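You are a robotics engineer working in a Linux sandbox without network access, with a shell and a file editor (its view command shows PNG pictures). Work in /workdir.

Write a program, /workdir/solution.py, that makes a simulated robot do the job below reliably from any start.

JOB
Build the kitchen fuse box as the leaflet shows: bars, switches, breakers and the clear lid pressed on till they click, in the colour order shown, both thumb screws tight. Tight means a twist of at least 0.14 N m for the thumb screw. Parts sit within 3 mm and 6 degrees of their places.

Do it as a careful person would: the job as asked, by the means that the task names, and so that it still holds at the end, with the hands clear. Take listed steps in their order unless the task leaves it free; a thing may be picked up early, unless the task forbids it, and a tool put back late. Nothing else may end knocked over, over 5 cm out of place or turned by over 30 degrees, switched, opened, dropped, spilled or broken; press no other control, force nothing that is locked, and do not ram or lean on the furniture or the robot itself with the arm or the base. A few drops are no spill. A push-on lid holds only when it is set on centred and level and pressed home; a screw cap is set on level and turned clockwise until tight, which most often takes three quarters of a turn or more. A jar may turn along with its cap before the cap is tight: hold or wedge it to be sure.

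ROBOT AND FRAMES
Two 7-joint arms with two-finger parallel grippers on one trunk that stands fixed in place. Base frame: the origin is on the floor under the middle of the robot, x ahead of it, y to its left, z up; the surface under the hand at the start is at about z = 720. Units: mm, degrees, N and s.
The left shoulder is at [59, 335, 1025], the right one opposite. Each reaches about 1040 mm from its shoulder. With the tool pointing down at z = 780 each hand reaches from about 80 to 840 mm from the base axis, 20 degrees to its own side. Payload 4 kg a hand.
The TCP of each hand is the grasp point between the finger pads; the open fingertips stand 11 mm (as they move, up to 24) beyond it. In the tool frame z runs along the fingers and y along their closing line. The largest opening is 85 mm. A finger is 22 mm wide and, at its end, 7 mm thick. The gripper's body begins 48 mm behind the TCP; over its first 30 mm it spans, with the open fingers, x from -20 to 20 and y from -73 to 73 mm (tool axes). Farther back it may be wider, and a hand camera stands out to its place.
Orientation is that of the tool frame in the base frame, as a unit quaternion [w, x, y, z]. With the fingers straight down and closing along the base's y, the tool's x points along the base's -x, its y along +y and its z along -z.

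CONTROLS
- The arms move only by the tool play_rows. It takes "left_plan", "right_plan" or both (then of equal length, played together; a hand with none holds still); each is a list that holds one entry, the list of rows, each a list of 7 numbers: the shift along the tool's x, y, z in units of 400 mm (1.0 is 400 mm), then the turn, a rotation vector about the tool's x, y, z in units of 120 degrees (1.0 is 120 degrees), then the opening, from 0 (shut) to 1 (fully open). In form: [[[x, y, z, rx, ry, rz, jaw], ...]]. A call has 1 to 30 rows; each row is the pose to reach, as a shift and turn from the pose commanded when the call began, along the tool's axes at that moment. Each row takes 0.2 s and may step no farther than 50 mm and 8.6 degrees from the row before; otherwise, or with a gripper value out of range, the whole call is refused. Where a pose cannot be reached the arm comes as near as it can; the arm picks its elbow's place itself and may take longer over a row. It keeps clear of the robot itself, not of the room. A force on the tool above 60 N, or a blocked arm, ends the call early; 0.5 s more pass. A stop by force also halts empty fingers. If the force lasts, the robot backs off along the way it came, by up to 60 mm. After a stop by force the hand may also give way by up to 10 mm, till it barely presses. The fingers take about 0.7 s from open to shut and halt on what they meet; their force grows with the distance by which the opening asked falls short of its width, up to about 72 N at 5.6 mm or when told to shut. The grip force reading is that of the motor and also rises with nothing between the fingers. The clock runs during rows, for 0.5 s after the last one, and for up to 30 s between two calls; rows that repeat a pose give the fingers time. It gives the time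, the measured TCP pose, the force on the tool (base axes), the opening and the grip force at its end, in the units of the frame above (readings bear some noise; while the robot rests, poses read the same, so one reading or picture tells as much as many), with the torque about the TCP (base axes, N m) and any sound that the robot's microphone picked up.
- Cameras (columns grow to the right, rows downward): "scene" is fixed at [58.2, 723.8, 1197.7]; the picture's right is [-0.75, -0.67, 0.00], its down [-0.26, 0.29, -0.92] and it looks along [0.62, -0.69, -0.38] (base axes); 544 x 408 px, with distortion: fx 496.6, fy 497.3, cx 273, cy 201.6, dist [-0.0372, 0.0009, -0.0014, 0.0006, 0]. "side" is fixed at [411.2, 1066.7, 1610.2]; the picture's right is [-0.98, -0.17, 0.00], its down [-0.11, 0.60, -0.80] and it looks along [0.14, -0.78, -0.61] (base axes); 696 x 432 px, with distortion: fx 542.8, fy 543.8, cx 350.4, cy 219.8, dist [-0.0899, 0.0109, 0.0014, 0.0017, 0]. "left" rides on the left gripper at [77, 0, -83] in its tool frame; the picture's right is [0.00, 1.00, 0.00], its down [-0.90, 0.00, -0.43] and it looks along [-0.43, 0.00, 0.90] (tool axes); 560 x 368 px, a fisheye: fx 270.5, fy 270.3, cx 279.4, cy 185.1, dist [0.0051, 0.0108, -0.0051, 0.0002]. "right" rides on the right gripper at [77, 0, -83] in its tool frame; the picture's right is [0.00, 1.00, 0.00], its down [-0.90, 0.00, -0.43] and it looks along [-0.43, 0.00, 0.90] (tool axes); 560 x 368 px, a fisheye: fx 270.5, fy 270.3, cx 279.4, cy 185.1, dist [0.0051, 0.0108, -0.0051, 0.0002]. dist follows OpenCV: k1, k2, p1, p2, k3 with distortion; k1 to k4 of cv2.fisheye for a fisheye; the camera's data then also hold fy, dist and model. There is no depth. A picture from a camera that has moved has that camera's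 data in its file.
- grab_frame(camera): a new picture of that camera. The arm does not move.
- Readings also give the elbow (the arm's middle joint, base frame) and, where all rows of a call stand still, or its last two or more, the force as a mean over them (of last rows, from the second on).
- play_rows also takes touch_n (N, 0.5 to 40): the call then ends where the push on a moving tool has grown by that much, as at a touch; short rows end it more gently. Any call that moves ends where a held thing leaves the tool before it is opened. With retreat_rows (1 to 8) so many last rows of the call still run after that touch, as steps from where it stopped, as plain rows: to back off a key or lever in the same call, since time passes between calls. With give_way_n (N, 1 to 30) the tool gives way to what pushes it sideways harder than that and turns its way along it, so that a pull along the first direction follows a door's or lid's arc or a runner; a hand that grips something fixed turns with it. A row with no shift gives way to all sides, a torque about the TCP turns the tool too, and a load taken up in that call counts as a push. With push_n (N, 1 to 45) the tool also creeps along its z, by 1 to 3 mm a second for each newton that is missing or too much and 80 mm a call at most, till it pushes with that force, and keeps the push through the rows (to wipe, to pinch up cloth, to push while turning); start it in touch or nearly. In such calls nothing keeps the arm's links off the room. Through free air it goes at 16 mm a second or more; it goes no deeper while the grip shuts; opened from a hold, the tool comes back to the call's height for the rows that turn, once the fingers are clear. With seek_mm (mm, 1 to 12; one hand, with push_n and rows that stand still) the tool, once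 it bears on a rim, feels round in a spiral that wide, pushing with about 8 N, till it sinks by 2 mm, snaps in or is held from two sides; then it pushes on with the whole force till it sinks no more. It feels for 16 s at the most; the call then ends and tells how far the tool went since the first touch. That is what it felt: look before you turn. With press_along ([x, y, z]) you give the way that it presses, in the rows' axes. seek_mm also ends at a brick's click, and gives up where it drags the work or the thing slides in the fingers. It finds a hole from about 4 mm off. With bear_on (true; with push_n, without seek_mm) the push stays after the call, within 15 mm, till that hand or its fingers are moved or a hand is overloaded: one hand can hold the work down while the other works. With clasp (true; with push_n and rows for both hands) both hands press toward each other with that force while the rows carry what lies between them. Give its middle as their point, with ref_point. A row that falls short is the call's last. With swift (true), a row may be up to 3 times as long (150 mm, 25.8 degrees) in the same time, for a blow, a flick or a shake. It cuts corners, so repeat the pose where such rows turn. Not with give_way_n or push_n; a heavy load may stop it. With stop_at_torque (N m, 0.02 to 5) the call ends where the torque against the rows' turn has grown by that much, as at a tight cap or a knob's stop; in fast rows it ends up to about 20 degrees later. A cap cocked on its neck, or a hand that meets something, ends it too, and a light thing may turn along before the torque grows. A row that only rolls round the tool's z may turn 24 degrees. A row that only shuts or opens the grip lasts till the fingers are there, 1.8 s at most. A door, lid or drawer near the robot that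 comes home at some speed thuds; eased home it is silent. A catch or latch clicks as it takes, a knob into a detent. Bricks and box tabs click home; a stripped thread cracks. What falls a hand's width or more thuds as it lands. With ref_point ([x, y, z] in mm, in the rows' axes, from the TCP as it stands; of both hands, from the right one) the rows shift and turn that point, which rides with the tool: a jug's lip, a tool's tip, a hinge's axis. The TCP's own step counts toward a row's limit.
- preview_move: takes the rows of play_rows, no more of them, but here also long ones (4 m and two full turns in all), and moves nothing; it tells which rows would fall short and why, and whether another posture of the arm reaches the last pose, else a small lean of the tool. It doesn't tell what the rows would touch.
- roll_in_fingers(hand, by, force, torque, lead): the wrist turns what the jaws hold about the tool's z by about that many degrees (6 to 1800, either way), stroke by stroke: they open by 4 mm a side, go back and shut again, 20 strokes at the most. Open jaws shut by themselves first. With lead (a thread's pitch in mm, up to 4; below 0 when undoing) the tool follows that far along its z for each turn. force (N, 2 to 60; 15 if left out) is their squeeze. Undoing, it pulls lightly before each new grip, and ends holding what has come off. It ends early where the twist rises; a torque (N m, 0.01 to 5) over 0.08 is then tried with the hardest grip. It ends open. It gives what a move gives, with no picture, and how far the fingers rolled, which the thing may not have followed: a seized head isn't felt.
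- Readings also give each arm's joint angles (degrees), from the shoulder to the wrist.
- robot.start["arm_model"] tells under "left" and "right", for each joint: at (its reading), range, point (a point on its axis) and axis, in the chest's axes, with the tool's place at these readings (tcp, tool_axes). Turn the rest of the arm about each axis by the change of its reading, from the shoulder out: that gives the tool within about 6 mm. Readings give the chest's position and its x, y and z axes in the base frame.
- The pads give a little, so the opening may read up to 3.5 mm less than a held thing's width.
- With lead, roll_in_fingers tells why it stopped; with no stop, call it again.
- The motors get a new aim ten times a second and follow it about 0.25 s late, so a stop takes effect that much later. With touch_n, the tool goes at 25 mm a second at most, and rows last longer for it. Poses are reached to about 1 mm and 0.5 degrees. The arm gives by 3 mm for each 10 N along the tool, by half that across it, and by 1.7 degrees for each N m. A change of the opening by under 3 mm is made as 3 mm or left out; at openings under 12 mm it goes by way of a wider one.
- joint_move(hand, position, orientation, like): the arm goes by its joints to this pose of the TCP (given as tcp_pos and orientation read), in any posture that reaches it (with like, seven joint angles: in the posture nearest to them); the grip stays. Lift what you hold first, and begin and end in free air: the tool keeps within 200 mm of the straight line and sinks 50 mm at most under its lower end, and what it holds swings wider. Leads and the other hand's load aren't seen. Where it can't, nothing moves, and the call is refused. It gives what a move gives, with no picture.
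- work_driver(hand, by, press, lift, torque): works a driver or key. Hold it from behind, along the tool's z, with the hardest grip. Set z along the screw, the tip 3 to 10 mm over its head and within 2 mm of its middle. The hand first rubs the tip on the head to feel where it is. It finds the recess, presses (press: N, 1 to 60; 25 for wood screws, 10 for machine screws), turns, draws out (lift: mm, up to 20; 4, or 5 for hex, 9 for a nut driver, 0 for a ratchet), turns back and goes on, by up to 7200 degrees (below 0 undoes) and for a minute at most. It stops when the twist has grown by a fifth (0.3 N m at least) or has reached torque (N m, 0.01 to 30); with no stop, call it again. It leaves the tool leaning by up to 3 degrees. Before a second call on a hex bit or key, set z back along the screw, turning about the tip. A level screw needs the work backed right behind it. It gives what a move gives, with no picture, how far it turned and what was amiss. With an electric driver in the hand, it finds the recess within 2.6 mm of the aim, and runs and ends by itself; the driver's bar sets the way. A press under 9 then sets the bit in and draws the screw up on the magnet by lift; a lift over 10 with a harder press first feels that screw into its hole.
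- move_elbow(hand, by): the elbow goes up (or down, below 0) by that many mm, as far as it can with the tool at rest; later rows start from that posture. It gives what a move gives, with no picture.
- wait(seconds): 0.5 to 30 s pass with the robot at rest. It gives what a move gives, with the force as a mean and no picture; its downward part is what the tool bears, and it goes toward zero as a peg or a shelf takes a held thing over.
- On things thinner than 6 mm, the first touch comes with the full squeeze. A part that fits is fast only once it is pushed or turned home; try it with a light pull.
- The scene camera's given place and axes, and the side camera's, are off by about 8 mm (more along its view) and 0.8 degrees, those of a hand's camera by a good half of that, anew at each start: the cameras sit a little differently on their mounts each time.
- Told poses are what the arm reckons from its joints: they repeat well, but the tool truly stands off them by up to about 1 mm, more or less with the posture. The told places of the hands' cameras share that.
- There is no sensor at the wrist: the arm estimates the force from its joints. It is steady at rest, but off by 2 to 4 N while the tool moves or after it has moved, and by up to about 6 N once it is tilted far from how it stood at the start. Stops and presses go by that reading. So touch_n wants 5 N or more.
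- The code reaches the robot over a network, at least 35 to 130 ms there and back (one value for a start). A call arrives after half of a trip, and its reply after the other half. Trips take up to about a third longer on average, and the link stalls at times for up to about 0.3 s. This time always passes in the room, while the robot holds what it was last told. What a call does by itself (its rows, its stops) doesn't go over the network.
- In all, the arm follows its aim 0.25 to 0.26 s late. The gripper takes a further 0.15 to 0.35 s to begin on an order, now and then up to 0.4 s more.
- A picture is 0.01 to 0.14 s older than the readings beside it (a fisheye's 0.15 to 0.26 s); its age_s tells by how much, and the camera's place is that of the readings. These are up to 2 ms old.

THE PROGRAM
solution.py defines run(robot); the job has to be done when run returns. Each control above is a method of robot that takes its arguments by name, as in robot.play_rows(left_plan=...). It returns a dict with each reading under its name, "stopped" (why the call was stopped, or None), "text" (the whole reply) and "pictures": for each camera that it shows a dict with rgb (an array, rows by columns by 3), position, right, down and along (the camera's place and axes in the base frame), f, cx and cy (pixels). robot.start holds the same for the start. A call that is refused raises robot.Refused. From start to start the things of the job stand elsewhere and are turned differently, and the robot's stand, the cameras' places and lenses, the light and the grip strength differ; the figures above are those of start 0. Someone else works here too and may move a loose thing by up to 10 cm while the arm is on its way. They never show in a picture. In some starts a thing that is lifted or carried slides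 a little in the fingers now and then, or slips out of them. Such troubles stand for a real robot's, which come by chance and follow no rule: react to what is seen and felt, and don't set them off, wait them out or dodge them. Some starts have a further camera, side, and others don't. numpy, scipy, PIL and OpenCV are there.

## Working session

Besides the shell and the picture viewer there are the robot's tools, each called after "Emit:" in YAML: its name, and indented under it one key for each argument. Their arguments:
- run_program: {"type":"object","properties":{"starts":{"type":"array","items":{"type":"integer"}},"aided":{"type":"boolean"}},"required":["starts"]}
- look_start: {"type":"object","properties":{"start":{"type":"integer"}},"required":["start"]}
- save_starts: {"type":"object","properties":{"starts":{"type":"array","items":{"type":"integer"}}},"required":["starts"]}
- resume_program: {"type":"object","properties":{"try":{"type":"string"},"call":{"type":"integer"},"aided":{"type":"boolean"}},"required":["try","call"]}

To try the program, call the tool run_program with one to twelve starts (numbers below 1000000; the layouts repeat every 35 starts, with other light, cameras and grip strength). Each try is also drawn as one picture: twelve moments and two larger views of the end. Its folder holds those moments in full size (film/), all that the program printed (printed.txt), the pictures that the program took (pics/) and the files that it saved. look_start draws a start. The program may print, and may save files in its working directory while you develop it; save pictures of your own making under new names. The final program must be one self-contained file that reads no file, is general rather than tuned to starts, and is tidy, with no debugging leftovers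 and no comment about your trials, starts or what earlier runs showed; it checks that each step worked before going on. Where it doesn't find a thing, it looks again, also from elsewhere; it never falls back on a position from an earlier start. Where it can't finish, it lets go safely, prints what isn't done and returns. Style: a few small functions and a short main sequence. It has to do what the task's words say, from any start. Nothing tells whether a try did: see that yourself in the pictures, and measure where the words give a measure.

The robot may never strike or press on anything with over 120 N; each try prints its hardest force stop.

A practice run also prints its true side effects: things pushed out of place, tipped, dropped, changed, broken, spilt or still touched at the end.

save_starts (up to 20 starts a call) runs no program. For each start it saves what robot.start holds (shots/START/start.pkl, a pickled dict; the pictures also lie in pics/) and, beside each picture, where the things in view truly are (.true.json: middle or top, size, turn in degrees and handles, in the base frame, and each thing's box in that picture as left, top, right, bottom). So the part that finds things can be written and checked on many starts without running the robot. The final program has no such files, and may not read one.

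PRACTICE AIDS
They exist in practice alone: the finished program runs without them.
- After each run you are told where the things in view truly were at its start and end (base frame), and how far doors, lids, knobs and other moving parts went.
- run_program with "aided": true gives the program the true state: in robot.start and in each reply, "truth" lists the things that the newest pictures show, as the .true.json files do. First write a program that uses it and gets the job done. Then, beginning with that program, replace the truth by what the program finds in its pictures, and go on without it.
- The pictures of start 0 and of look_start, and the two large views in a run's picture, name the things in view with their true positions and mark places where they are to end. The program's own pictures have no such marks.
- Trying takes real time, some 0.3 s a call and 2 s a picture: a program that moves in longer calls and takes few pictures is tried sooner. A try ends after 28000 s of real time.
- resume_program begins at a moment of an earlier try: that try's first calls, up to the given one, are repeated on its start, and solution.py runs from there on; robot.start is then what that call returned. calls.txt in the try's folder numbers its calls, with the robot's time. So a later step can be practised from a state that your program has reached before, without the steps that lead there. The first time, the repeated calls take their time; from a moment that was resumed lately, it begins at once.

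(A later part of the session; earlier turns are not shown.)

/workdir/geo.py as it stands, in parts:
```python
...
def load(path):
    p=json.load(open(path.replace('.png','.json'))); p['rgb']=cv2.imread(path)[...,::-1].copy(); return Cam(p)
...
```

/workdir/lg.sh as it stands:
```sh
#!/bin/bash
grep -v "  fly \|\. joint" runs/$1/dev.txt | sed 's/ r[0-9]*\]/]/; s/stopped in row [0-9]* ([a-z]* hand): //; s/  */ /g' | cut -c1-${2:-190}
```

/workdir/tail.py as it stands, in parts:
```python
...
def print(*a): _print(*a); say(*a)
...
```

```bash
cd /workdir; ./lg.sh 019_start58 170 | grep -v "^ *[a-z].* up\[" | grep -v "play_ swift" | head -150
```

```text
[59 t89] box [711.6 -89. 737.2 0.3 -0.8 0.1] 0.31
[113 t199] calibrated [706. -90.2 732. 0. 0. -0.1] 0.61 [(array([ 0.1, 4.9, 3.5, -0.2, 0. , 0. ]), array([151.4, 145.1, 132.7], dtype=float32)), (array([ 0.7, 3. , -5.9, 
[113 t199] stock True [('leaflet', array([ 972.3, -156. , 849.9])), ('clutter', array([706. , -90.2, 732. ])), ('cloth', array([ 633. , -651. , 782.5]))] 
[113 t199] HOP thumb screw [ 825.5 -209.4 729.9] up[ 1. 0. -0.] yaw68 right w21 lean 15>15 cost 1.3 to [ 552. -408. 741.9] up [1. 0. 0.]
[113 t199] search thumb screw [ 825.5 -209.4 729.9] up[ 1. 0. -0.] yaw68
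[127 t259] found [ 826.2 -208.2 729.9] up[ 1. -0. 0.] yaw67 0.56 TRUE main switch [-71.2 -66.8 40.1] yaw-90.0 tilt0
[127 t259] HOP thumb screw [ 826.2 -208.2 729.9] up[ 1. -0. 0.] yaw67 right w24 lean 15>15 cost 1.3 to [ 552. -408. 741.9] up [1. 0. 0.]
[131 t280] sight thumb screw [-1.2 -0.4 0. -0. -0. 1.6] [0.52, 0.52] TRUE main switch [-70. -66.4 40. ] yaw-90.0 tilt0
[139 t293] load [-1.1 0.1 -0.2 0. -0.1 -0.2] 0.37 w21.2 g[-0.3 0. 1. ] TRUE blue neutral bar [ -6.7 48.1 -35.2] yaw-14.0 tilt90
[143 t299] HOP cover [706.3 191.5 748.6] up[-0. -0. 1.] yaw90 left w12 lean 45>45 cost 7.0 to [706. -90.2 789. ] up [0. 0. 1.]
[149 t312] sight cover [ 1.1 2.4 1.9 -0.2 0.1 -0.1] [0.42, 0.42] TRUE fuse box cover [-0.5 -0.9 -1.5] yaw-90.0 tilt0
[157 t323] load [-0. -0.6 -0.1 0.2 -0.3 0. ] 0.64 w12.0 g[-0.7 0. 0.7] TRUE fuse box cover [ 0.4 -1.4 -1.8] yaw-90.0 tilt0
[157 t323] box [0.44, -0.14, 0.71, -0.03, 0.01, -0.02] [0.68, 0.68]
[161 t326] load [ 0. -0. -0.1 0. -0.1 -0. ] 0.64 w12.0 g[-0.7 -0. 0.7] TRUE fuse box cover [ 0.3 -0.7 -2. ] yaw-90.0 tilt0
[161 t326] box [0.54, -0.18, 0.75, -0.04, 0.02, -0.03] [0.69, 0.68]
[163 t332] in at [ 0.9 1. 1.4 -0.1 0.1 -0.4] release 0.0
[169 t338] box [0.98, 0.78, 1.06, -0.02, 0.01, -0.04] [0.38, 0.36]
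[169 t338] sight cover [ 0.2 0.3 1.6 0.2 -0.3 -0.2] [0.69, 0.69, 0.69] TRUE fuse box cover [-0.2 -0.9 -2.6] yaw-90.0 tilt0
[169 t338] check [1.6 0.4]
[169 t338] FITTED cover
[169 t338] search thumb screw [ 570.4 -183.5 741.9] up[ 1. 0. -0.] yaw-42
[185 t370] found [ 573. -184.8 741.9] up[ 1. -0. 0.] yaw-43 0.53 TRUE cable grommet [-22. -93.2 4.1] yaw-38.0 tilt0
[185 t370] HOP thumb screw [ 573. -184.8 741.9] up[ 1. -0. 0.] yaw-43 right w20 lean 47>45 cost 6.2 to [708. 204. 741.9] up [ 0. -1. 0.]
[191 t388] sight thumb screw [-1. -2.1 0. 0. -0. -1. ] [0.54, 0.5] TRUE cable grommet [-21. -91.1 4.1] yaw-38.0 tilt0
[191 t388] Trouble: the hand has no room with the thumb screw
[191 t388] HOP thumb screw [ 572. -186.9 741.9] up[ 1. -0. 0.] yaw-44 right w20 lean 47>45 cost 5.5 to [708. 204. 741.9] up [ 0. -1. 0.]
[195 t398] sight thumb screw [ 0.4 -0.3 0.1 -0. 0. 1.5] [0.44, 0.44] TRUE cable grommet [-21.3 -90.8 4. ] yaw-38.0 tilt0
[195 t398] Trouble: the hand has no room with the thumb screw
[195 t398] HOP thumb screw [ 572.3 -187.2 742. ] up[ 1. 0. -0.] yaw-43 right w20 lean 47>45 cost 6.4 to [708. 204. 741.9] up [ 0. -1. 0.]
[199 t409] sight thumb screw [-0.1 0.1 0.1 -0. 0. 0.1] [0.53, 0.53] TRUE cable grommet [-21.3 -90.9 3.9] yaw-38.0 tilt0
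[209 t431] load [ 0.1 0.6 0.1 -0. -0.2 -0.1] 0.40 w20.0 g[-0.7 0. 0.7] TRUE cable grommet [-170.3 -145.3 -28.9] yaw-104.0 tilt0
[213 t437] HOP thumb screw [708. 204.4 741.9] up[ 0. -1. -0.] yaw-133 left w20 lean 0>0 cost 8.2 to [652. 276. 741.9] up [ 0. -1. 0.]
[219 t457] sight thumb screw [ 1.4 -1. 0. 0. 0. 1. ] [0.61, 0.61] TRUE cable grommet [-171.4 -144.4 4.1] yaw-104.0 tilt0
[229 t473] load [ 0. -0.2 0.2 0. -0.1 0.1] 0.45 w19.6 g[0. 0. 1.] TRUE cable grommet [-113.5 -216.8 -28.4] yaw-104.0 tilt0
[233 t478] HOP thumb screw [652.7 275.7 741.9] up[ 0. -1. 0.] yaw17 left w20 lean 45>45 cost 4.5 to [ 641.8 -195. 795.8] up [0. 0. 1.]
[237 t484] sight thumb screw [-0.3 1.2 -0.3 -0. -0. 0.8] [0.65, 0.67] TRUE cable grommet [-114.4 -217.9 4.4] yaw-104.0 tilt0
[248 t508] load [-0.9 -0.1 -0.1 0. 1.4 0. ] 0.57 w19.6 g[-0.7 0. 0.7] TRUE blue breaker [ 11. -71. -53.5] yaw-90.0 tilt0
[248 t508] box [1.02, 0.67, 1.28, -0.02, -0.01, -0.01] [0.5, 0.49]
[252 t512] load [-0.1 -0. 0. 0. 0.1 0. ] 0.60 w19.6 g[-0.7 -0. 0.7] TRUE blue breaker [ 9.8 -70.7 -55.3] yaw-90.0 tilt0
[252 t512] box [1.01, 0.19, 1.24, -0.01, -0.02, -0.1] [0.49, 0.5]
[254 t515] in at [ 0. -0.3 3.6 0. 0.3 0.3] release 4.7
[260 t521] box [1.09, 0.4, 1.2, -0.02, 0.01, -0.2] [0.59, 0.6]
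[260 t521] sight thumb screw [ 0.1 -0.6 0.3 -0. 0.2 -9.8] [0.87, 0.86, 0.88] TRUE blue breaker [ 10.3 -70. -22.7] yaw-90.0 tilt0
[260 t521] check [0.7 5.2]
[270 t540] box [1.98, 1.17, 2.98, -0.04, -0.03, -0.15] [0.45, 0.45]
[323 t683] FITTED thumb screw
[323 t683] HOP thumb screw [ 553.1 -408.3 741.9] up[ 1. -0. -0.] yaw150 right w20 lean 45>45 cost 5.9 to [770.2 14.7 795.8] up [0. 0. 1.]
[330 t697] sight thumb screw [-0.3 2.1 -0.2 0. -0. 1.8] [0.55, 0.46] TRUE blue neutral bar [-7.8 46.2 -2.7] yaw-14.0 tilt90
[338 t712] load [-0.7 0.2 -1.9 -0. 1.3 -0. ] 0.49 w19.6 g[-0.7 0. 0.7] TRUE fuse box cover [ -61.5 -105.3 -36.1] yaw-90.0 tilt0
[338 t712] box [-0.66, 1.98, 2.18, 0.06, -0.12, -0.13] [0.52, 0.5]
[342 t716] load [-0.3 0.2 -0.1 -0. -0. -0. ] 0.55 w19.6 g[-0.7 -0. 0.7] TRUE fuse box cover [ -62.7 -106.6 -37.4] yaw-90.0 tilt0
[342 t716] box [-0.53, 2.05, 2.17, 0.08, -0.01, -0.22] [0.49, 0.49]
[344 t720] in at [ 0.3 0.1 3.1 -0. -0.1 -0.3] release 4.7
[350 t726] box [-0.4, 2.76, 3.26, 0.12, -0.05, -0.29] [0.52, 0.49]
[350 t726] sight thumb screw [ 0.3 -0.1 -0.2 -0.6 -0.5 0. ] [0.87, 0.85, 0.86] TRUE fuse box cover [ -63.6 -106.9 -5.4] yaw-90.0 tilt0
[350 t726] check [0.4 0.7]
[356 t738] box [0.01, -1.26, 2.58, 0.07, 0.07, -0.25] [0.62, 0.63]
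[419 t937] FITTED thumb screw
[419 t937] HOP clear lid [537.9 198.9 746. ] up[ 0. -0. 1.] yaw-89 right w53 lean 15>15 cost 3.1 to [706. -90.2 806.5] up [0. 0. 1.]
[428 t957] sight clear lid [1.8 1.9 0.4 0. 0. 0.1] [0.46, 0.46] TRUE cable grommet [ -1.7 -141.8 -0.4] yaw-104.0 tilt0
[436 t969] load [-2.9 0.3 -2.2 0.2 0.1 -0.3] 0.43 w53.6 g[-0.3 -0. 1. ] TRUE fuse box cover [ 1.2 3. -52.6] yaw-91.0 tilt0
[436 t969] box [2.0, 0.43, 2.56, 0.1, 0.08, -0.51] [0.38, 0.38]
[436 t969] Trouble: the hand has no room with the clear lid
[439 t975] load [-1. 0.2 0. 0. -0.1 -0.1] 0.39 w53.6 g[-0.3 -0. 1. ] TRUE cable grommet [ -61.7 -112.7 -33.2] yaw-104.0 tilt0
[441 t978] lower short 2.6
[443 t980] search clear lid [601.2 172.6 748.5] up[0. 0. 1.] yaw30
[473 t1037] found [602.6 172.8 746. ] up[-0. -0. 1.] yaw30 0.45 TRUE cable grommet [ -64.6 -113.8 -0. ] yaw-104.0 tilt0
[473 t1037] HOP clear lid [602.6 172.8 746. ] up[-0. -0. 1.] yaw30 right w53 lean 15>15 cost 3.1 to [706. -90.2 806.5] up [0. 0. 1.]
[478 t1051] sight clear lid [ 1. 2.6 0.4 0. -0. 0.1] [0.51, 0.53] TRUE cable grommet [ -65.6 -116.3 -0.5] yaw-104.0 tilt0
[488 t1067] load [-2.9 0.5 1.2 0.1 4. -0.1] 0.48 w53.2 g[-0.3 0. 1. ] TRUE fuse box cover [ 1.5 2.9 -49. ] yaw-91.0 tilt0
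[488 t1067] box [1.99, 0.81, 2.61, 0.12, 0.04, -0.49] [0.43, 0.42]
[492 t1070] load [ 0.9 0. -0.1 0.1 -0.2 -0.1] 0.51 w53.2 g[-0.2 -0. 1. ] TRUE fuse box cover [ -1.6 -1.6 -52.3] yaw-91.0 tilt0
[492 t1070] box [2.01, 0.96, 2.58, 0.14, 0.1, -0.51] [0.39, 0.39]
[494 t1076] . play_ touch6 [707.5 -66.8 824.4] F [-1.9 1.9 2.8] M [-0.17, -0.23, -0.02] touch
[494 t1076] in at [ 0.3 -0.4 0.4 -0.1 -0. -0. ] release 0.0
[495 t1078] . play_ push_25 [707.3 -69. 823.3] F [-3. 0.8 24.2] M [-0.44, 0.51, -0.1] heard: snap
[495 t1078] pressed [ 0.1 -2.6 -0.7 -0. -0.1 -0. ] True
[497 t1081] FITTED clear lid
[500 t1088] Not done: grommet, grommet, grommet, blue bar, green bar, busbar, main switch, earth leakage switch, purple breaker, blue breaker, black breaker, black breake
```

```bash
cd /workdir; ./lg.sh 019_start58 200 | grep "play_ swift" | cut -c1-170 | head -100
```

```text
[273 t547] . play_ swiftTrue w19.6 g17.9 j7 -2.4 [ 637.3 -193.3 823.9] F [-3.6 -1.2 0.5] M [-0.07, -0.14, -0.14] 
[275 t552] . play_ swiftTrue w20.0 g17.6 j7 -2.6 [ 637.9 -193.3 824.1] F [1.2 0.5 1.1] M [0.0, 0.08, -0.05] 
[277 t557] . play_ swiftTrue w20.0 g17.7 j7 -2.3 [ 637.7 -193.3 822.1] F [ 3.4 -1. -4.8] M [-0.31, 0.16, 0.05] 
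[279 t563] . play_ swiftTrue w19.6 g18.2 j7 22.2 [ 638. -196.6 826.1] F [0.1 1. 3.2] M [-0.19, -0.18, 0.03] the torque grew by the amount asked
[281 t570] . play_ swiftFalse w19.6 g18.1 j7 -30.8 [ 637.2 -193.3 823.9] F [ 0.7 -0.3 2.7] M [-0.23, -0.19, -0.01] 
[283 t576] . play_ swiftTrue w20.0 g18.2 j7 -17.8 [ 637.8 -193.2 822.6] F [ 1.9 -1.3 0.7] M [0.16, -0.13, -0.05] 
[285 t581] . play_ swiftTrue w20.0 g17.7 j7 -18.0 [ 637.6 -193.2 824. ] F [-1.3 -2.8 -1.2] M [0.14, -0.24, -0.03] 
[287 t586] . play_ swiftTrue w19.6 g18.3 j7 -18.4 [ 638.2 -193.4 823.4] F [ 2.1 0. -1.1] M [-0.42, -0.22, -0.02] 
[289 t592] . play_ swiftTrue w20.0 g18.2 j7 -17.5 [ 638.2 -193.6 823.6] F [-0.4 -2.5 2.2] M [0.25, -0.43, -0.03] 
[291 t598] . play_ swiftTrue w20.0 g18.3 j7 -18.2 [ 637.9 -193.2 823.2] F [-0.3 -1.5 0.3] M [-0.03, -0.34, 0.04] 
[293 t604] . play_ swiftTrue w19.6 g17.9 j7 -18.2 [ 637.8 -193.3 824.3] F [-0.9 -1.7 1.3] M [0.11, -0.05, -0.05] 
[295 t609] . play_ swiftTrue w20.0 g18.2 j7 -18.3 [ 637.6 -193.3 822.3] F [ 0.1 -0.7 1.3] M [-0.09, -0.07, -0.1] 
[297 t614] . play_ swiftTrue w20.0 g17.9 j7 -18.5 [ 637.7 -193.1 824.2] F [ 1.5 -0.3 0.5] M [-0.19, -0.3, -0.07] 
[299 t620] . play_ swiftTrue w20.0 g17.5 j7 -17.3 [ 637.7 -193.3 823.3] F [3.2 0.1 0.6] M [0.01, -0.12, 0.01] 
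[301 t625] . play_ swiftTrue w19.6 g17.9 j7 -17.2 [ 636.8 -192.7 823.9] F [-1.1 -2.3 0.3] M [0.0, -0.18, 0.1] 
[303 t631] . play_ swiftTrue w20.0 g18.1 j7 -16.9 [ 637.3 -193. 823.1] F [ 1.7 -0.1 -0.3] M [-0.05, -0.19, 0.01] 
[305 t638] . play_ swiftTrue w20.0 g16.9 j7 -16.9 [ 637.2 -193. 823.8] F [-0.6 -2.1 2.9] M [-0.02, -0.37, -0.1] 
[307 t643] . play_ swiftTrue w19.6 g17.2 j7 -16.5 [ 637.7 -193.1 822.6] F [ 1.5 -1. 0.2] M [-0.05, 0.0, -0.2] 
[309 t648] . play_ swiftTrue w20.0 g17.5 j7 -16.7 [ 637.4 -193.1 823.9] F [ 0.1 -1.2 1.5] M [0.06, -0.38, -0.15] 
[311 t653] . play_ swiftTrue w20.0 g18.4 j7 -16.6 [ 637.5 -193.2 822.8] F [2.5 0.2 1.3] M [0.17, -0.09, -0.17] 
[313 t659] . play_ swiftTrue w19.6 g18.9 j7 -16.4 [ 637.3 -193.2 824.2] F [-1.6 -3. 2.2] M [0.05, -0.29, 0.17] 
[315 t665] . play_ swiftTrue w20.0 g18.0 j7 -16.4 [ 636.3 -192.7 824. ] F [-1.1 -1. 0.2] M [0.01, 0.05, 0.02] 
[317 t670] . play_ swiftTrue w19.6 g18.2 j7 30.2 [ 640.6 -199.4 824.3] F [-0.6 -0.3 2. ] M [0.0, -0.05, -0.01] the torque grew by the amount asked
[319 t675] . play_ swiftFalse w19.6 g18.0 j7 6.3 [ 638.9 -198.3 823.6] F [-1.3 1.4 -0.8] M [-0.12, -0.15, -0.24] the torque grew by the amount asked
[321 t680] . play_ swiftFalse w20.0 g18.2 j7 12.6 [ 640.2 -199.5 823.9] F [-0.2 1.3 -1. ] M [-0.15, 0.13, -0.07] the torque grew by the amount asked
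[359 t745] . play_ swiftTrue w20.0 g17.4 j7 48.6 [768.4 17.5 825.9] F [-0.8 2.4 -1. ] M [-0.16, -0.05, 0.18] 
[361 t752] . play_ swiftTrue w20.0 g18.2 j7 53.6 [768.8 17.1 824.4] F [-0.1 0.3 0.1] M [-0.06, -0.1, 0.01] 
[363 t758] . play_ swiftTrue w19.6 g17.9 j7 53.3 [768.5 17. 825.6] F [ 2.2 -2.8 -0.6] M [0.12, 0.19, -0.08] 
[365 t765] . play_ swiftTrue w20.0 g17.7 j7 53.6 [768.4 17.1 824.8] F [-2.2 0.3 0.2] M [0.14, -0.01, -0.03] 
[367 t772] . play_ swiftTrue w20.0 g18.0 j7 53.2 [768.8 16.7 825.1] F [ 1.2 -1.1 -0.2] M [0.05, -0.04, 0.04] 
[369 t778] . play_ swiftTrue w19.6 g17.8 j7 52.8 [768.4 17.7 825.4] F [-1.8 -0.9 0.2] M [0.29, -0.04, 0.07] 
[371 t785] . play_ swiftTrue w20.0 g18.5 j7 53.8 [768.8 16.8 825.1] F [ 0.4 -1.2 1.3] M [0.18, -0.07, 0.03] 
[373 t792] . play_ swiftTrue w20.0 g18.1 j7 52.7 [768.4 17.7 825.2] F [-1.8 1.3 2.8] M [-0.01, -0.1, 0.09] 
[375 t799] . play_ swiftTrue w19.6 g18.0 j7 52.8 [768.5 17.2 824.5] F [-1.3 -1.4 0.1] M [-0.06, 0.02, 0.04] 
[377 t805] . play_ swiftTrue w19.6 g17.7 j7 53.1 [768.8 17.6 825.9] F [1.4 1.6 2.7] M [-0.03, 0.13, 0.08] 
[379 t812] . play_ swiftTrue w20.0 g18.1 j7 53.0 [768.4 18.1 823.9] F [-0.7 0.5 -1.1] M [0.06, 0.24, 0.07] 
[381 t819] . play_ swiftTrue w19.6 g18.0 j7 52.8 [768.4 17.7 825.2] F [ 1.2 -1.5 0.6] M [0.03, 0.17, 0.14] 
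[383 t827] . play_ swiftTrue w19.6 g18.1 j7 53.1 [768.6 17.7 824.4] F [ 0.9 -1.7 -0.5] M [0.05, 0.12, 0.0] 
[385 t833] . play_ swiftTrue w20.0 g18.2 j7 53.5 [768.6 17.5 826.6] F [-1. 0. 1.9] M [0.14, -0.17, 0.01] 
[387 t840] . play_ swiftTrue w19.6 g17.8 j7 52.7 [768.8 17.2 822.8] F [ 1.2 -3.1 -3.7] M [0.52, 0.02, 0.05] 
[389 t848] . play_ swiftTrue w19.6 g17.9 j7 52.8 [768.8 17.8 826.9] F [-2.2 0.1 4.1] M [0.24, 0.03, 0.01] 
[391 t854] . play_ swiftTrue w20.0 g18.1 j7 53.4 [768.7 18. 822.5] F [-1.8 -1.1 -6.2] M [-0.05, -0.1, 0.06] 
[393 t861] . play_ swiftTrue w19.6 g17.6 j7 52.8 [768.4 17.2 826.9] F [ 0.5 -3.2 3.8] M [0.4, 0.16, 0.02] 
[395 t868] . play_ swiftTrue w19.6 g17.8 j7 52.7 [768.6 17.3 822.4] F [ 0.8 -2.1 -3.6] M [-0.03, 0.01, 0.06] 
[397 t874] . play_ swiftTrue w20.0 g18.6 j7 53.4 [768.9 17. 826.2] F [ 0.2 -3.4 1.4] M [0.08, 0.0, -0.04] 
[399 t881] . play_ swiftTrue w20.0 g18.1 j7 52.6 [768.8 18.3 824.2] F [-2.5 -2. 0. ] M [0.31, -0.04, 0.13] 
[401 t887] . play_ swiftTrue w19.6 g17.5 j7 -31.4 [766.6 13.7 825.4] F [ 0.1 0.7 -0.2] M [-0.04, -0.01, 0.17] the torque grew by the amount asked
[403 t891] . play_ swiftFalse w20.0 g17.1 j7 -17.5 [765.9 14. 825.1] F [ 1. -0.9 -0.9] M [0.03, -0.02, 0.31] the torque grew by the amount asked
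[405 t898] . play_ swiftFalse w19.6 g18.6 j7 73.1 [769.6 17.2 825. ] F [ 2.9 1.2 -0.8] M [0.07, 0.09, 0.25] 
[407 t904] . play_ swiftTrue w19.6 g18.0 j7 -9.7 [766.5 13.9 824.5] F [ 0.1 -0.5 -1.2] M [-0.04, -0.17, 0.17] the torque grew by the amount asked
[409 t912] . play_ swiftFalse w19.6 g18.1 j7 75.3 [769.4 18.2 825.4] F [3.2 2.1 1.4] M [0.22, 0.31, 0.22] 
[411 t921] . play_ swiftTrue w19.6 g18.5 j7 57.1 [769.3 19. 825.5] F [ 1.6 -0.3 0.6] M [0.32, 0.36, 0.14] 
[413 t927] . play_ swiftTrue w20.0 g18.2 j7 -28.2 [766. 13. 824.8] F [ 0.5 -2.8 -2.4] M [0.41, -0.16, 0.43] the torque grew by the amount asked
[415 t930] . play_ swiftFalse w19.6 g17.9 j7 -30.3 [766. 12.6 825.2] F [ 2.2 -1.1 -1.8] M [0.15, 0.04, 0.38] the torque grew by the amount asked
[417 t934] . play_ swiftFalse w19.6 g18.6 j7 -29.7 [767. 12.8 825.8] F [-1. 0.1 -0.1] M [0.05, 0.12, 0.23] the torque grew by the amount asked
```

```bash
cd /workdir; cat > t42.py <<'E'
import pickle,sys,numpy as np
for run in sys.argv[1:]:
    log,data=pickle.load(open(f'runs/{run}/log.pkl','rb'))
    last=None
    for n,name,kw,r in log:
        if name!='play_rows': continue
        side='left' if 'left_plan' in kw else 'right'
        rows=kw[side+'_plan'][0]; jaw=round(rows[-1][6]*85,1)
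        if r[side+'_grasp_force']>3 and (jaw,round(r[side+'_grasp_force']/3))!=last:
            print(run,n,side,'rows',len(rows),'jaw',jaw,'w',r[side+'_grip_width'],'g',r[side+'_grasp_force'],'t',r['t'])
            last=(jaw,round(r[side+'_grasp_force']/3))
E
python3 t42.py 019_start58 019_start38 | head -70; ls runs | tail -20
```

```text
019_start58 134 right rows 1 jaw 0.0 w 21.2 g 37.6 t 285.8
019_start58 154 left rows 2 jaw 0.0 w 12.0 g 37.3 t 319.1
019_start58 156 left rows 3 jaw 0.0 w 12.0 g 38.4 t 322.7
019_start58 206 right rows 1 jaw 0.0 w 20.0 g 37.2 t 425.2
019_start58 210 right rows 2 jaw 0.0 w 20.0 g 38.0 t 432.6
019_start58 244 left rows 12 jaw 0.0 w 19.6 g 37.5 t 501.6
019_start58 245 left rows 1 jaw 0.0 w 19.6 g 38.2 t 502.5
019_start58 254 left rows 10 jaw 0.0 w 19.6 g 37.5 t 515.3
019_start58 273 right rows 8 jaw 15.8 w 19.6 g 17.9 t 547.1
019_start58 333 right rows 1 jaw 0.0 w 19.6 g 37.5 t 702.5
019_start58 334 right rows 3 jaw 0.0 w 19.6 g 37.6 t 703.7
019_start58 336 right rows 26 jaw 0.0 w 19.6 g 37.1 t 711.0
019_start58 337 right rows 3 jaw 0.0 w 19.6 g 37.8 t 712.2
019_start58 343 right rows 2 jaw 0.0 w 19.6 g 37.5 t 717.1
019_start58 344 right rows 10 jaw 0.0 w 19.6 g 38.0 t 719.9
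019_start58 359 left rows 8 jaw 15.8 w 20.0 g 17.4 t 744.9
019_start58 431 right rows 1 jaw 0.0 w 53.6 g 37.3 t 962.7
019_start58 438 right rows 4 jaw 0.0 w 53.6 g 37.8 t 974.6
019_start58 483 right rows 2 jaw 0.0 w 53.2 g 36.8 t 1059.5
019_start58 484 right rows 14 jaw 0.0 w 53.2 g 37.6 t 1062.9
019_start58 485 right rows 1 jaw 0.0 w 53.2 g 37.4 t 1063.8
019_start58 490 right rows 1 jaw 0.0 w 53.2 g 37.9 t 1069.5
019_start58 494 right rows 12 jaw 0.0 w 53.2 g 37.0 t 1075.5
019_start38 130 right rows 1 jaw 0.0 w 21.3 g 62.0 t 290.6
019_start38 131 right rows 3 jaw 0.0 w 21.3 g 61.4 t 291.9
019_start38 132 right rows 3 jaw 0.0 w 21.3 g 61.8 t 293.3
019_start38 136 right rows 2 jaw 0.0 w 21.3 g 61.0 t 299.8
019_start38 137 right rows 7 jaw 0.0 w 0.0 g 49.8 t 301.5
019_start38 139 right rows 18 jaw 0.0 w 0.0 g 49.3 t 307.1
019_start38 148 left rows 1 jaw 0.0 w 12.0 g 61.6 t 322.6
019_start38 149 left rows 3 jaw 0.0 w 12.0 g 61.3 t 323.8
019_start38 151 left rows 8 jaw 0.0 w 12.0 g 61.7 t 328.0
019_start38 156 left rows 2 jaw 0.0 w 12.0 g 61.4 t 334.2
019_start38 158 left rows 2 jaw 0.0 w 12.0 g 61.7 t 336.2
019_start38 159 left rows 12 jaw 0.0 w 12.0 g 61.3 t 339.3
019_start38 203 left rows 1 jaw 0.0 w 0.0 g 51.9 t 448.3
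019_start38 246 right rows 1 jaw 0.0 w 19.6 g 61.8 t 549.0
019_start38 248 right rows 2 jaw 0.0 w 19.6 g 61.5 t 551.5
019_start38 249 right rows 14 jaw 0.0 w 19.6 g 62.0 t 554.9
019_start38 265 right rows 2 jaw 0.0 w 19.6 g 60.9 t 582.2
019_start38 266 right rows 28 jaw 0.0 w 19.6 g 61.8 t 588.4
019_start38 272 right rows 1 jaw 0.0 w 19.6 g 61.5 t 597.9
019_start38 273 right rows 2 jaw 0.0 w 19.6 g 61.8 t 599.0
019_start38 276 right rows 10 jaw 0.0 w 19.6 g 61.3 t 603.0
019_start38 277 right rows 2 jaw 0.0 w 19.6 g 61.6 t 604.1
019_start38 278 right rows 4 jaw 0.0 w 19.6 g 61.2 t 605.5
019_start38 279 right rows 2 jaw 0.0 w 19.6 g 61.9 t 606.6
019_start38 280 right rows 4 jaw 0.0 w 19.6 g 61.4 t 608.2
019_start38 281 right rows 2 jaw 0.0 w 19.6 g 61.9 t 609.2
019_start38 301 left rows 8 jaw 15.8 w 19.6 g 23.4 t 644.3
019_start38 303 left rows 8 jaw 15.8 w 19.6 g 22.4 t 651.2
019_start38 307 left rows 8 jaw 15.8 w 19.9 g 23.7 t 667.1
019_start38 311 left rows 8 jaw 15.8 w 19.6 g 18.8 t 681.5
019_start38 315 left rows 8 jaw 15.8 w 19.6 g 23.7 t 695.9
019_start38 319 left rows 8 jaw 15.8 w 19.6 g 18.2 t 710.0
019_start38 327 left rows 8 jaw 15.8 w 19.6 g 22.5 t 738.6
019_start38 333 left rows 8 jaw 15.8 w 19.6 g 19.0 t 760.6
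019_start38 335 left rows 8 jaw 15.8 w 19.6 g 23.7 t 767.8
019_start38 337 left rows 8 jaw 15.8 w 19.6 g 18.1 t 775.0
019_start38 349 left rows 8 jaw 15.8 w 19.6 g 23.9 t 819.7
019_start38 353 left rows 8 jaw 15.8 w 19.6 g 18.8 t 834.1
019_start38 359 left rows 8 jaw 15.8 w 19.6 g 23.7 t 856.3
019_start38 361 left rows 8 jaw 15.8 w 19.6 g 18.3 t 864.5
019_start38 363 left rows 8 jaw 15.8 w 19.6 g 19.8 t 871.6
019_start38 365 left rows 8 jaw 15.8 w 19.6 g 23.7 t 878.9
019_start38 367 left rows 8 jaw 15.8 w 19.6 g 17.8 t 886.0
019_start38 373 left rows 8 jaw 15.8 w 19.6 g 25.1 t 907.6
019_start38 418 left rows 8 jaw 15.8 w 19.9 g 21.8 t 1042.8
019_start38 420 left rows 15 jaw 15.8 w 19.9 g 24.4 t 1049.5
019_start38 461 right rows 1 jaw 0.0 w 53.2 g 60.6 t 1165.2
009_start29
009_start30
009_start31
009_start32
009_start33
009_start34
010_start0
011_start0
012_start0
013_start1
013_start2
014_start1
015_start1
016_start1
017_start1
017_start2
018_start1
018_start2
019_start38
019_start58
```

```bash
cd /workdir; ./lg.sh 019_start38 200 | grep "play_ swift" | cut -c1-150 | sed 's/play_ swift//' | sed -n 1,90p
```

```text
[301 t644] . True w19.6 g23.4 j7 48.8 [769.5 68.2 819.9] F [-2.1 -0.9 0.6] M [-0.27, -0.15, -0.05] 
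[303 t651] . True w19.6 g22.4 j7 54.7 [769.8 66.6 820.9] F [ 2.3 -4.4 -1.4] M [-0.21, 0.18, -0.23] 
[305 t659] . True w19.9 g21.2 j7 54.9 [770.2 65.4 819.3] F [ 3.7 -4.7 1.3] M [-0.15, -0.06, -0.25] 
[307 t667] . True w19.9 g23.7 j7 55.5 [770.1 66. 820.6] F [ 1.6 -4.1 -0.3] M [-0.22, -0.17, -0.16] 
[309 t674] . True w19.6 g23.7 j7 56.2 [770. 66. 819.8] F [ 0.9 -4.7 1.1] M [-0.06, -0.05, -0.15] 
[311 t682] . True w19.6 g18.8 j7 54.0 [770.2 65.3 820.8] F [ 3.2 -3.9 0.7] M [-0.33, -0.05, -0.32] 
[313 t689] . True w19.6 g18.8 j7 55.6 [770. 65.9 819.8] F [ 1.8 -3.2 -3.6] M [-0.41, -0.15, -0.18] 
[315 t696] . True w19.6 g23.7 j7 54.2 [769.8 66.1 820.9] F [ 4.3 -3.5 -0.6] M [-0.41, 0.12, -0.21] 
[317 t703] . True w19.6 g23.7 j7 53.9 [769.6 66.3 820.1] F [ 1.5 -3.5 -1.5] M [-0.41, -0.05, -0.26] 
[319 t710] . True w19.6 g18.2 j7 53.7 [769.9 65.7 820.2] F [ 1.1 -4.5 -1.4] M [-0.25, 0.19, -0.29] 
[321 t717] . True w19.6 g18.7 j7 56.6 [770. 65.8 819.4] F [ 1.1 -4.1 -0.3] M [-0.35, -0.17, -0.24] 
[323 t724] . True w19.6 g18.1 j7 55.1 [769.9 65.4 820.9] F [ 3.5 -5.4 0.1] M [-0.27, 0.08, -0.21] 
[325 t732] . True w19.6 g17.6 j7 55.7 [770.2 65.1 819.3] F [ 3.7 -4. 0.3] M [-0.39, 0.17, -0.35] 
[327 t739] . True w19.6 g22.5 j7 56.0 [769.9 65.9 821. ] F [ 1.8 -2.6 -0.7] M [-0.25, 0.25, -0.26] 
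[329 t746] . True w19.6 g24.1 j7 54.4 [769.6 65.7 819.7] F [ 0.4 -2.7 -0.6] M [-0.21, 0.04, -0.28] 
[331 t753] . True w19.6 g23.7 j7 56.2 [770. 64.8 820.8] F [ 6.9 -4.5 0.2] M [-0.16, 0.36, -0.32] 
[333 t761] . True w19.6 g19.0 j7 54.0 [769.8 65.8 820. ] F [ 2.3 -5.1 -0.2] M [-0.21, -0.03, -0.08] 
[335 t768] . True w19.6 g23.7 j7 53.7 [769.5 65.9 820. ] F [ 1.7 -4.2 0.1] M [-0.08, 0.1, -0.33] 
[337 t775] . True w19.6 g18.1 j7 54.1 [769.7 65.1 820.5] F [ 2.4 -6. 0.3] M [0.1, 0.13, -0.21] 
[339 t782] . True w19.6 g18.3 j7 53.7 [769.6 66.2 819.5] F [ 0.6 -1.7 -1. ] M [-0.38, -0.07, -0.21] 
[341 t791] . True w19.6 g18.3 j7 54.4 [769.8 65.7 820.8] F [-1. -4.2 -1.5] M [-0.31, 0.0, -0.26] 
[343 t798] . True w19.6 g17.9 j7 54.7 [770. 64.9 820.4] F [ 2.3 -5. 0. ] M [-0.13, 0.13, -0.23] 
[345 t805] . True w19.6 g17.8 j7 55.5 [769.8 65. 821.1] F [ 2. -3.7 -1.2] M [-0.54, 0.04, -0.25] 
[347 t812] . True w19.6 g18.8 j7 56.2 [769.6 64.8 819.6] F [ 4.9 -5.9 -0.9] M [-0.33, 0.18, -0.33] 
[349 t820] . True w19.6 g23.9 j7 53.9 [769.7 65. 820.8] F [ 1.1 -4.2 1.8] M [-0.27, 0.21, -0.39] 
[351 t827] . True w19.6 g23.6 j7 55.1 [769.5 65.4 819.1] F [-0.4 -4.5 -0.7] M [-0.33, -0.19, -0.17] 
[353 t834] . True w19.6 g18.8 j7 55.4 [769.6 64.7 820.9] F [ 2.6 -6. -0.6] M [-0.19, 0.26, -0.33] 
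[355 t842] . True w19.6 g18.5 j7 56.1 [769.9 64.4 819.5] F [ 3.4 -5.1 -1.3] M [-0.39, 0.04, -0.19] 
[357 t849] . True w19.6 g18.8 j7 54.7 [769.4 66. 820.6] F [-1.1 -3.8 1.2] M [-0.07, 0.06, -0.17] 
[359 t856] . True w19.6 g23.7 j7 54.1 [769.2 66. 819. ] F [ 1. -5.2 -0.5] M [0.12, 0.03, -0.15] 
[361 t864] . True w19.6 g18.3 j7 55.0 [769.5 65.6 820.5] F [ 1. -3.9 1.5] M [-0.16, 0.05, -0.41] 
[363 t872] . True w19.6 g19.8 j7 56.0 [769.4 65.9 819.9] F [ 0.7 -4. 1. ] M [-0.14, 0.01, -0.33] 
[365 t879] . True w19.6 g23.7 j7 58.1 [769.2 65.8 819.9] F [-0.5 -4.9 0.6] M [0.0, -0.1, -0.18] 
[367 t886] . True w19.6 g17.8 j7 58.2 [769.5 65. 819.8] F [ 2.2 -2.4 0.2] M [-0.44, 0.09, -0.29] 
[369 t893] . True w19.6 g19.0 j7 57.4 [769.5 65.1 819.9] F [ 2.1 -4.7 0.2] M [-0.29, 0.13, -0.31] 
[371 t900] . True w19.6 g17.2 j7 58.2 [769.2 65.8 819.8] F [ 0.4 -2.3 0.2] M [-0.35, 0.05, -0.4] 
[373 t908] . True w19.6 g25.1 j7 57.7 [769. 66.4 820.7] F [-0.8 -3.9 -0.3] M [-0.12, 0.06, 0.03] 
[375 t915] . True w19.6 g25.3 j7 37.8 [767.8 68.2 820.3] F [ 0. -0.6 -0.5] M [0.07, 0.12, -0.11] the torque grew by the amount asked
[377 t924] . False w19.6 g24.1 j7 74.6 [768.8 68.7 820.1] F [-1.2 -1.7 2.2] M [0.0, -0.08, -0.2] 
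[379 t929] . True w19.6 g22.6 j7 -23.9 [770.1 67.1 819.7] F [ 1.2 0.3 -0.5] M [0.1, 0.06, -0.15] the torque grew by the amount asked
[400 t977] . True w19.9 g24.0 j7 50.3 [768.3 70.8 820.5] F [-2.3 -0.1 2.2] M [-0.01, 0.07, -0.08] 
[402 t986] . True w19.9 g23.0 j7 54.9 [768.1 71.2 820.4] F [-1.9 -2.2 -2.1] M [-0.06, -0.12, -0.12] 
[404 t994] . True w19.9 g23.1 j7 57.4 [768. 71.3 820.4] F [ 0.7 -1.5 -0.1] M [-0.21, -0.1, -0.04] 
[406 t1002] . True w19.9 g24.1 j7 57.6 [768.1 70.9 820.5] F [-1.8 -1.7 -0.2] M [-0.11, 0.01, -0.17] 
[408 t1008] . True w19.6 g24.4 j7 2.3 [766.2 67.6 819.9] F [ 1. 0.6 -0.9] M [0.01, 0.16, -0.27] the torque grew by the amount asked
[410 t1016] . False w19.6 g23.5 j7 43.4 [766.5 68.7 820.5] F [-0.9 0.2 0.3] M [-0.02, -0.02, -0.32] the torque grew by the amount asked
[412 t1022] . True w19.9 g24.4 j7 61.2 [768.3 70.2 821.2] F [-1.7 -1.7 2. ] M [-0.06, -0.11, -0.18] 
[414 t1029] . True w19.9 g24.6 j7 60.7 [767.7 71. 820.1] F [-2.3 -1.7 2. ] M [0.19, -0.09, 0.03] 
[416 t1037] . True w19.9 g23.8 j7 60.6 [767.8 70.4 821.3] F [-0.5 -1.5 1.9] M [-0.26, -0.03, -0.12] 
[418 t1043] . True w19.9 g21.8 j7 -33.0 [768.9 66.7 817.5] F [ 1.8 -1.4 0.8] M [-0.11, 0.17, -0.15] the torque grew by the amount asked
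[420 t1050] . False w19.9 g24.4 j7 76.6 [768.1 70. 821. ] F [-1. -0.6 1.7] M [-0.16, 0.18, -0.02] 
[422 t1055] . True w19.6 g24.4 j7 -1.3 [767.7 66.9 819.5] F [0.2 1.2 1.1] M [-0.1, 0.23, -0.19] the torque grew by the amount asked
[424 t1063] . False w19.9 g24.0 j7 80.2 [767.9 70.6 820.1] F [-1.1 -3.6 -1.7] M [-0.33, 0.0, -0.12] 
[426 t1068] . True w19.6 g23.9 j7 -22.0 [768.5 66.7 819.8] F [ 1.3 -1.1 1.3] M [0.01, 0.33, -0.08] the torque grew by the amount asked
[428 t1073] . False w19.6 g24.2 j7 3.5 [766.3 66.9 820.3] F [-0.6 0.1 -0.4] M [-0.02, 0.19, -0.24] the torque grew by the amount asked
[430 t1082] . False w19.9 g24.2 j7 80.2 [767.9 70.7 820.4] F [-0.8 -3.5 -1.9] M [-0.03, -0.04, -0.02] 
[432 t1090] . True w19.6 g23.7 j7 62.9 [767.9 70.9 820.8] F [-1.7 -0.1 1.5] M [-0.18, -0.12, -0.2] 
[434 t1096] . True w19.6 g22.9 j7 3.7 [767.9 66.7 820.3] F [0.1 1.4 0.4] M [-0.04, 0.12, -0.41] the torque grew by the amount asked
[436 t1101] . False w19.9 g23.0 j7 -24.4 [768.2 66.8 820.4] F [ 0.2 -0.3 -0.7] M [-0.07, -0.24, -0.23] the torque grew by the amount asked
[438 t1108] . False w19.6 g23.6 j7 78.2 [767.8 70.8 820.5] F [-3.8 -1.1 2.2] M [-0.04, -0.27, 0.03] 
[440 t1115] . True w19.6 g24.1 j7 63.1 [767.7 71.2 820. ] F [-2.5 0.1 -0.7] M [-0.27, -0.1, 0.12] 
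[442 t1121] . True w19.9 g23.9 j7 -24.3 [766.2 66.4 819.8] F [ 1.5 -1.3 -0.7] M [0.1, 0.22, 0.06] the torque grew by the amount asked
[444 t1125] . False w19.6 g23.7 j7 -24.7 [766.4 66.3 820.4] F [-1.2 -0.5 1.2] M [0.06, 0.04, -0.13] the torque grew by the amount asked
[446 t1132] . False w19.6 g24.2 j7 40.2 [766.4 68.3 821. ] F [ 1.1 -1.5 1.7] M [0.25, 0.14, -0.27] the torque grew by the amount asked
```

```bash
cd /workdir; grep -n "^\[273 \|^\[321 \|^\[59 \|^\[113 \|^\[500 \|^\[127 " runs/019_start58/dev.txt | cut -c1-60; tail -3 runs/019_start58/printed.txt | cut -c1-200; sed -n '1,4p;264,274p' runs/019_start58/calls.txt | cut -c1-150; python3 - <<'E'
import pickle
for run in('019_start58','019_start38'):
    log,data=pickle.load(open(f'runs/{run}/log.pkl','rb'))
    print(run,[(d[1],d[2]) for d in data if d[0]=='state'])
print(log[300][3].keys()); print(log[300][3]['text'])
E
```

```text
7:[59 t89 r100] box [711.6 -89.  737.2   0.3  -0.8   0.1] 0.
16:[113 t199 r211] calibrated [706.  -90.2 732.    0.    0. 
17:[113 t199 r276] stock True [('leaflet', array([ 972.3, -1
37:[113 t199 r296] HOP thumb screw [ 825.5 -209.4  729.9] up
38:[113 t199 r296] search thumb screw [ 825.5 -209.4  729.9]
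39:[127 t259 r343]   found [ 826.2 -208.2  729.9] up[ 1. -0.
40:[127 t259 r356] HOP thumb screw [ 826.2 -208.2  729.9] up
86:[273 t547 r684]    . play_ swiftTrue w19.6 g17.9 j7 -2.4 
110:[321 t680 r902]    . play_ swiftFalse w20.0 g18.2 j7 12.
181:[500 t1088 r1403] Not done: grommet, grommet, grommet, b
Trouble: the hand has no room with the clear lid
Not done: grommet, grommet, grommet, blue bar, green bar, busbar, main switch, earth leakage switch, purple breaker, blue breaker, black breaker, black breaker, orange breaker, green breaker, blank mo
calls 500 pics 62 t 1087.8 real 1403 cpu 149
1 12.9 s play_rows
2 13.9 s play_rows
3 14.9 s play_rows
4 17.2 s joint_move
264 530.1 s joint_move
265 531.3 s play_rows
266 536.1 s play_rows
267 536.9 s play_rows
268 538.9 s joint_move
269 540.1 s play_rows
270 540.2 s grab_frame
271 541.8 s play_rows
272 544.4 s play_rows
273 547.1 s play_rows
274 549.5 s play_rows
019_start58 [(113, 15), (127, 15), (143, 15), (169, 15), (169, 16), (185, 16), (191, 16), (195, 16), (213, 16), (233, 16), (260, 16), (323, 17), (350, 17), (419, 18), (436, 18), (443, 18), (473, 18)]
019_start38 [(109, 15), (122, 15), (137, 15), (164, 15), (164, 16), (182, 16), (188, 16), (192, 16), (196, 16), (205, 16), (219, 16), (225, 17), (239, 17), (255, 17), (290, 17), (381, 17), (394, 17), (448, 18)]
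dict_keys(['stopped', 'text', 't', 'left_tcp_pos', 'left_orientation', 'left_force', 'left_ft_torque', 'left_grip_width', 'left_grasp_force', 'left_joint angles', 'left_elbow', 'right_tcp_pos', 'right_orientation', 'right_force', 'right_ft_torque', 'right_grip_width', 'right_grasp_force', 'right_joint angles', 'right_elbow', "left joints allow a turn about the tool's z of", 'chest position', 'chest axes', 'truth'])
t: 644.3
left_tcp_pos: [769.5, 68.2, 819.9]
left_orientation: [0.158, 0.768, -0.586, 0.205]
left_force: [-2.1, -0.9, 0.6]
left_ft_torque: [-0.27, -0.15, -0.05]
left_grip_width: 19.6
left_grasp_force: 23.4
left_joint angles: [-6.9, 78.5, -67.9, 42.9, 43.6, 62.8, 48.8]
left_elbow: [466.8, 389.0, 1115.0]
right_tcp_pos: [420.1, -444.5, 1025.3]
right_orientation: [-0.001, 0.996, -0.003, 0.086]
right_force: [1.0, 1.4, 1.4]
right_ft_torque: [-0.19, 0.26, -0.03]
right_grip_width: 85.1
right_grasp_force: 0.1
right_joint angles: [-23.4, 4.8, -2.7, 106.5, -3.9, 59.5, 22.0]
right_elbow: [90.1, -349.1, 1443.9]
left joints allow a turn about the tool's z of: [130.0, -250.0]
chest position: [0.2, -0.0, 1024.9]
chest axes: [[1.0, 0.0002, -0.0001], [-0.0002, 1.0, 0.0], [0.0001, 0.0, 1.0]]
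```

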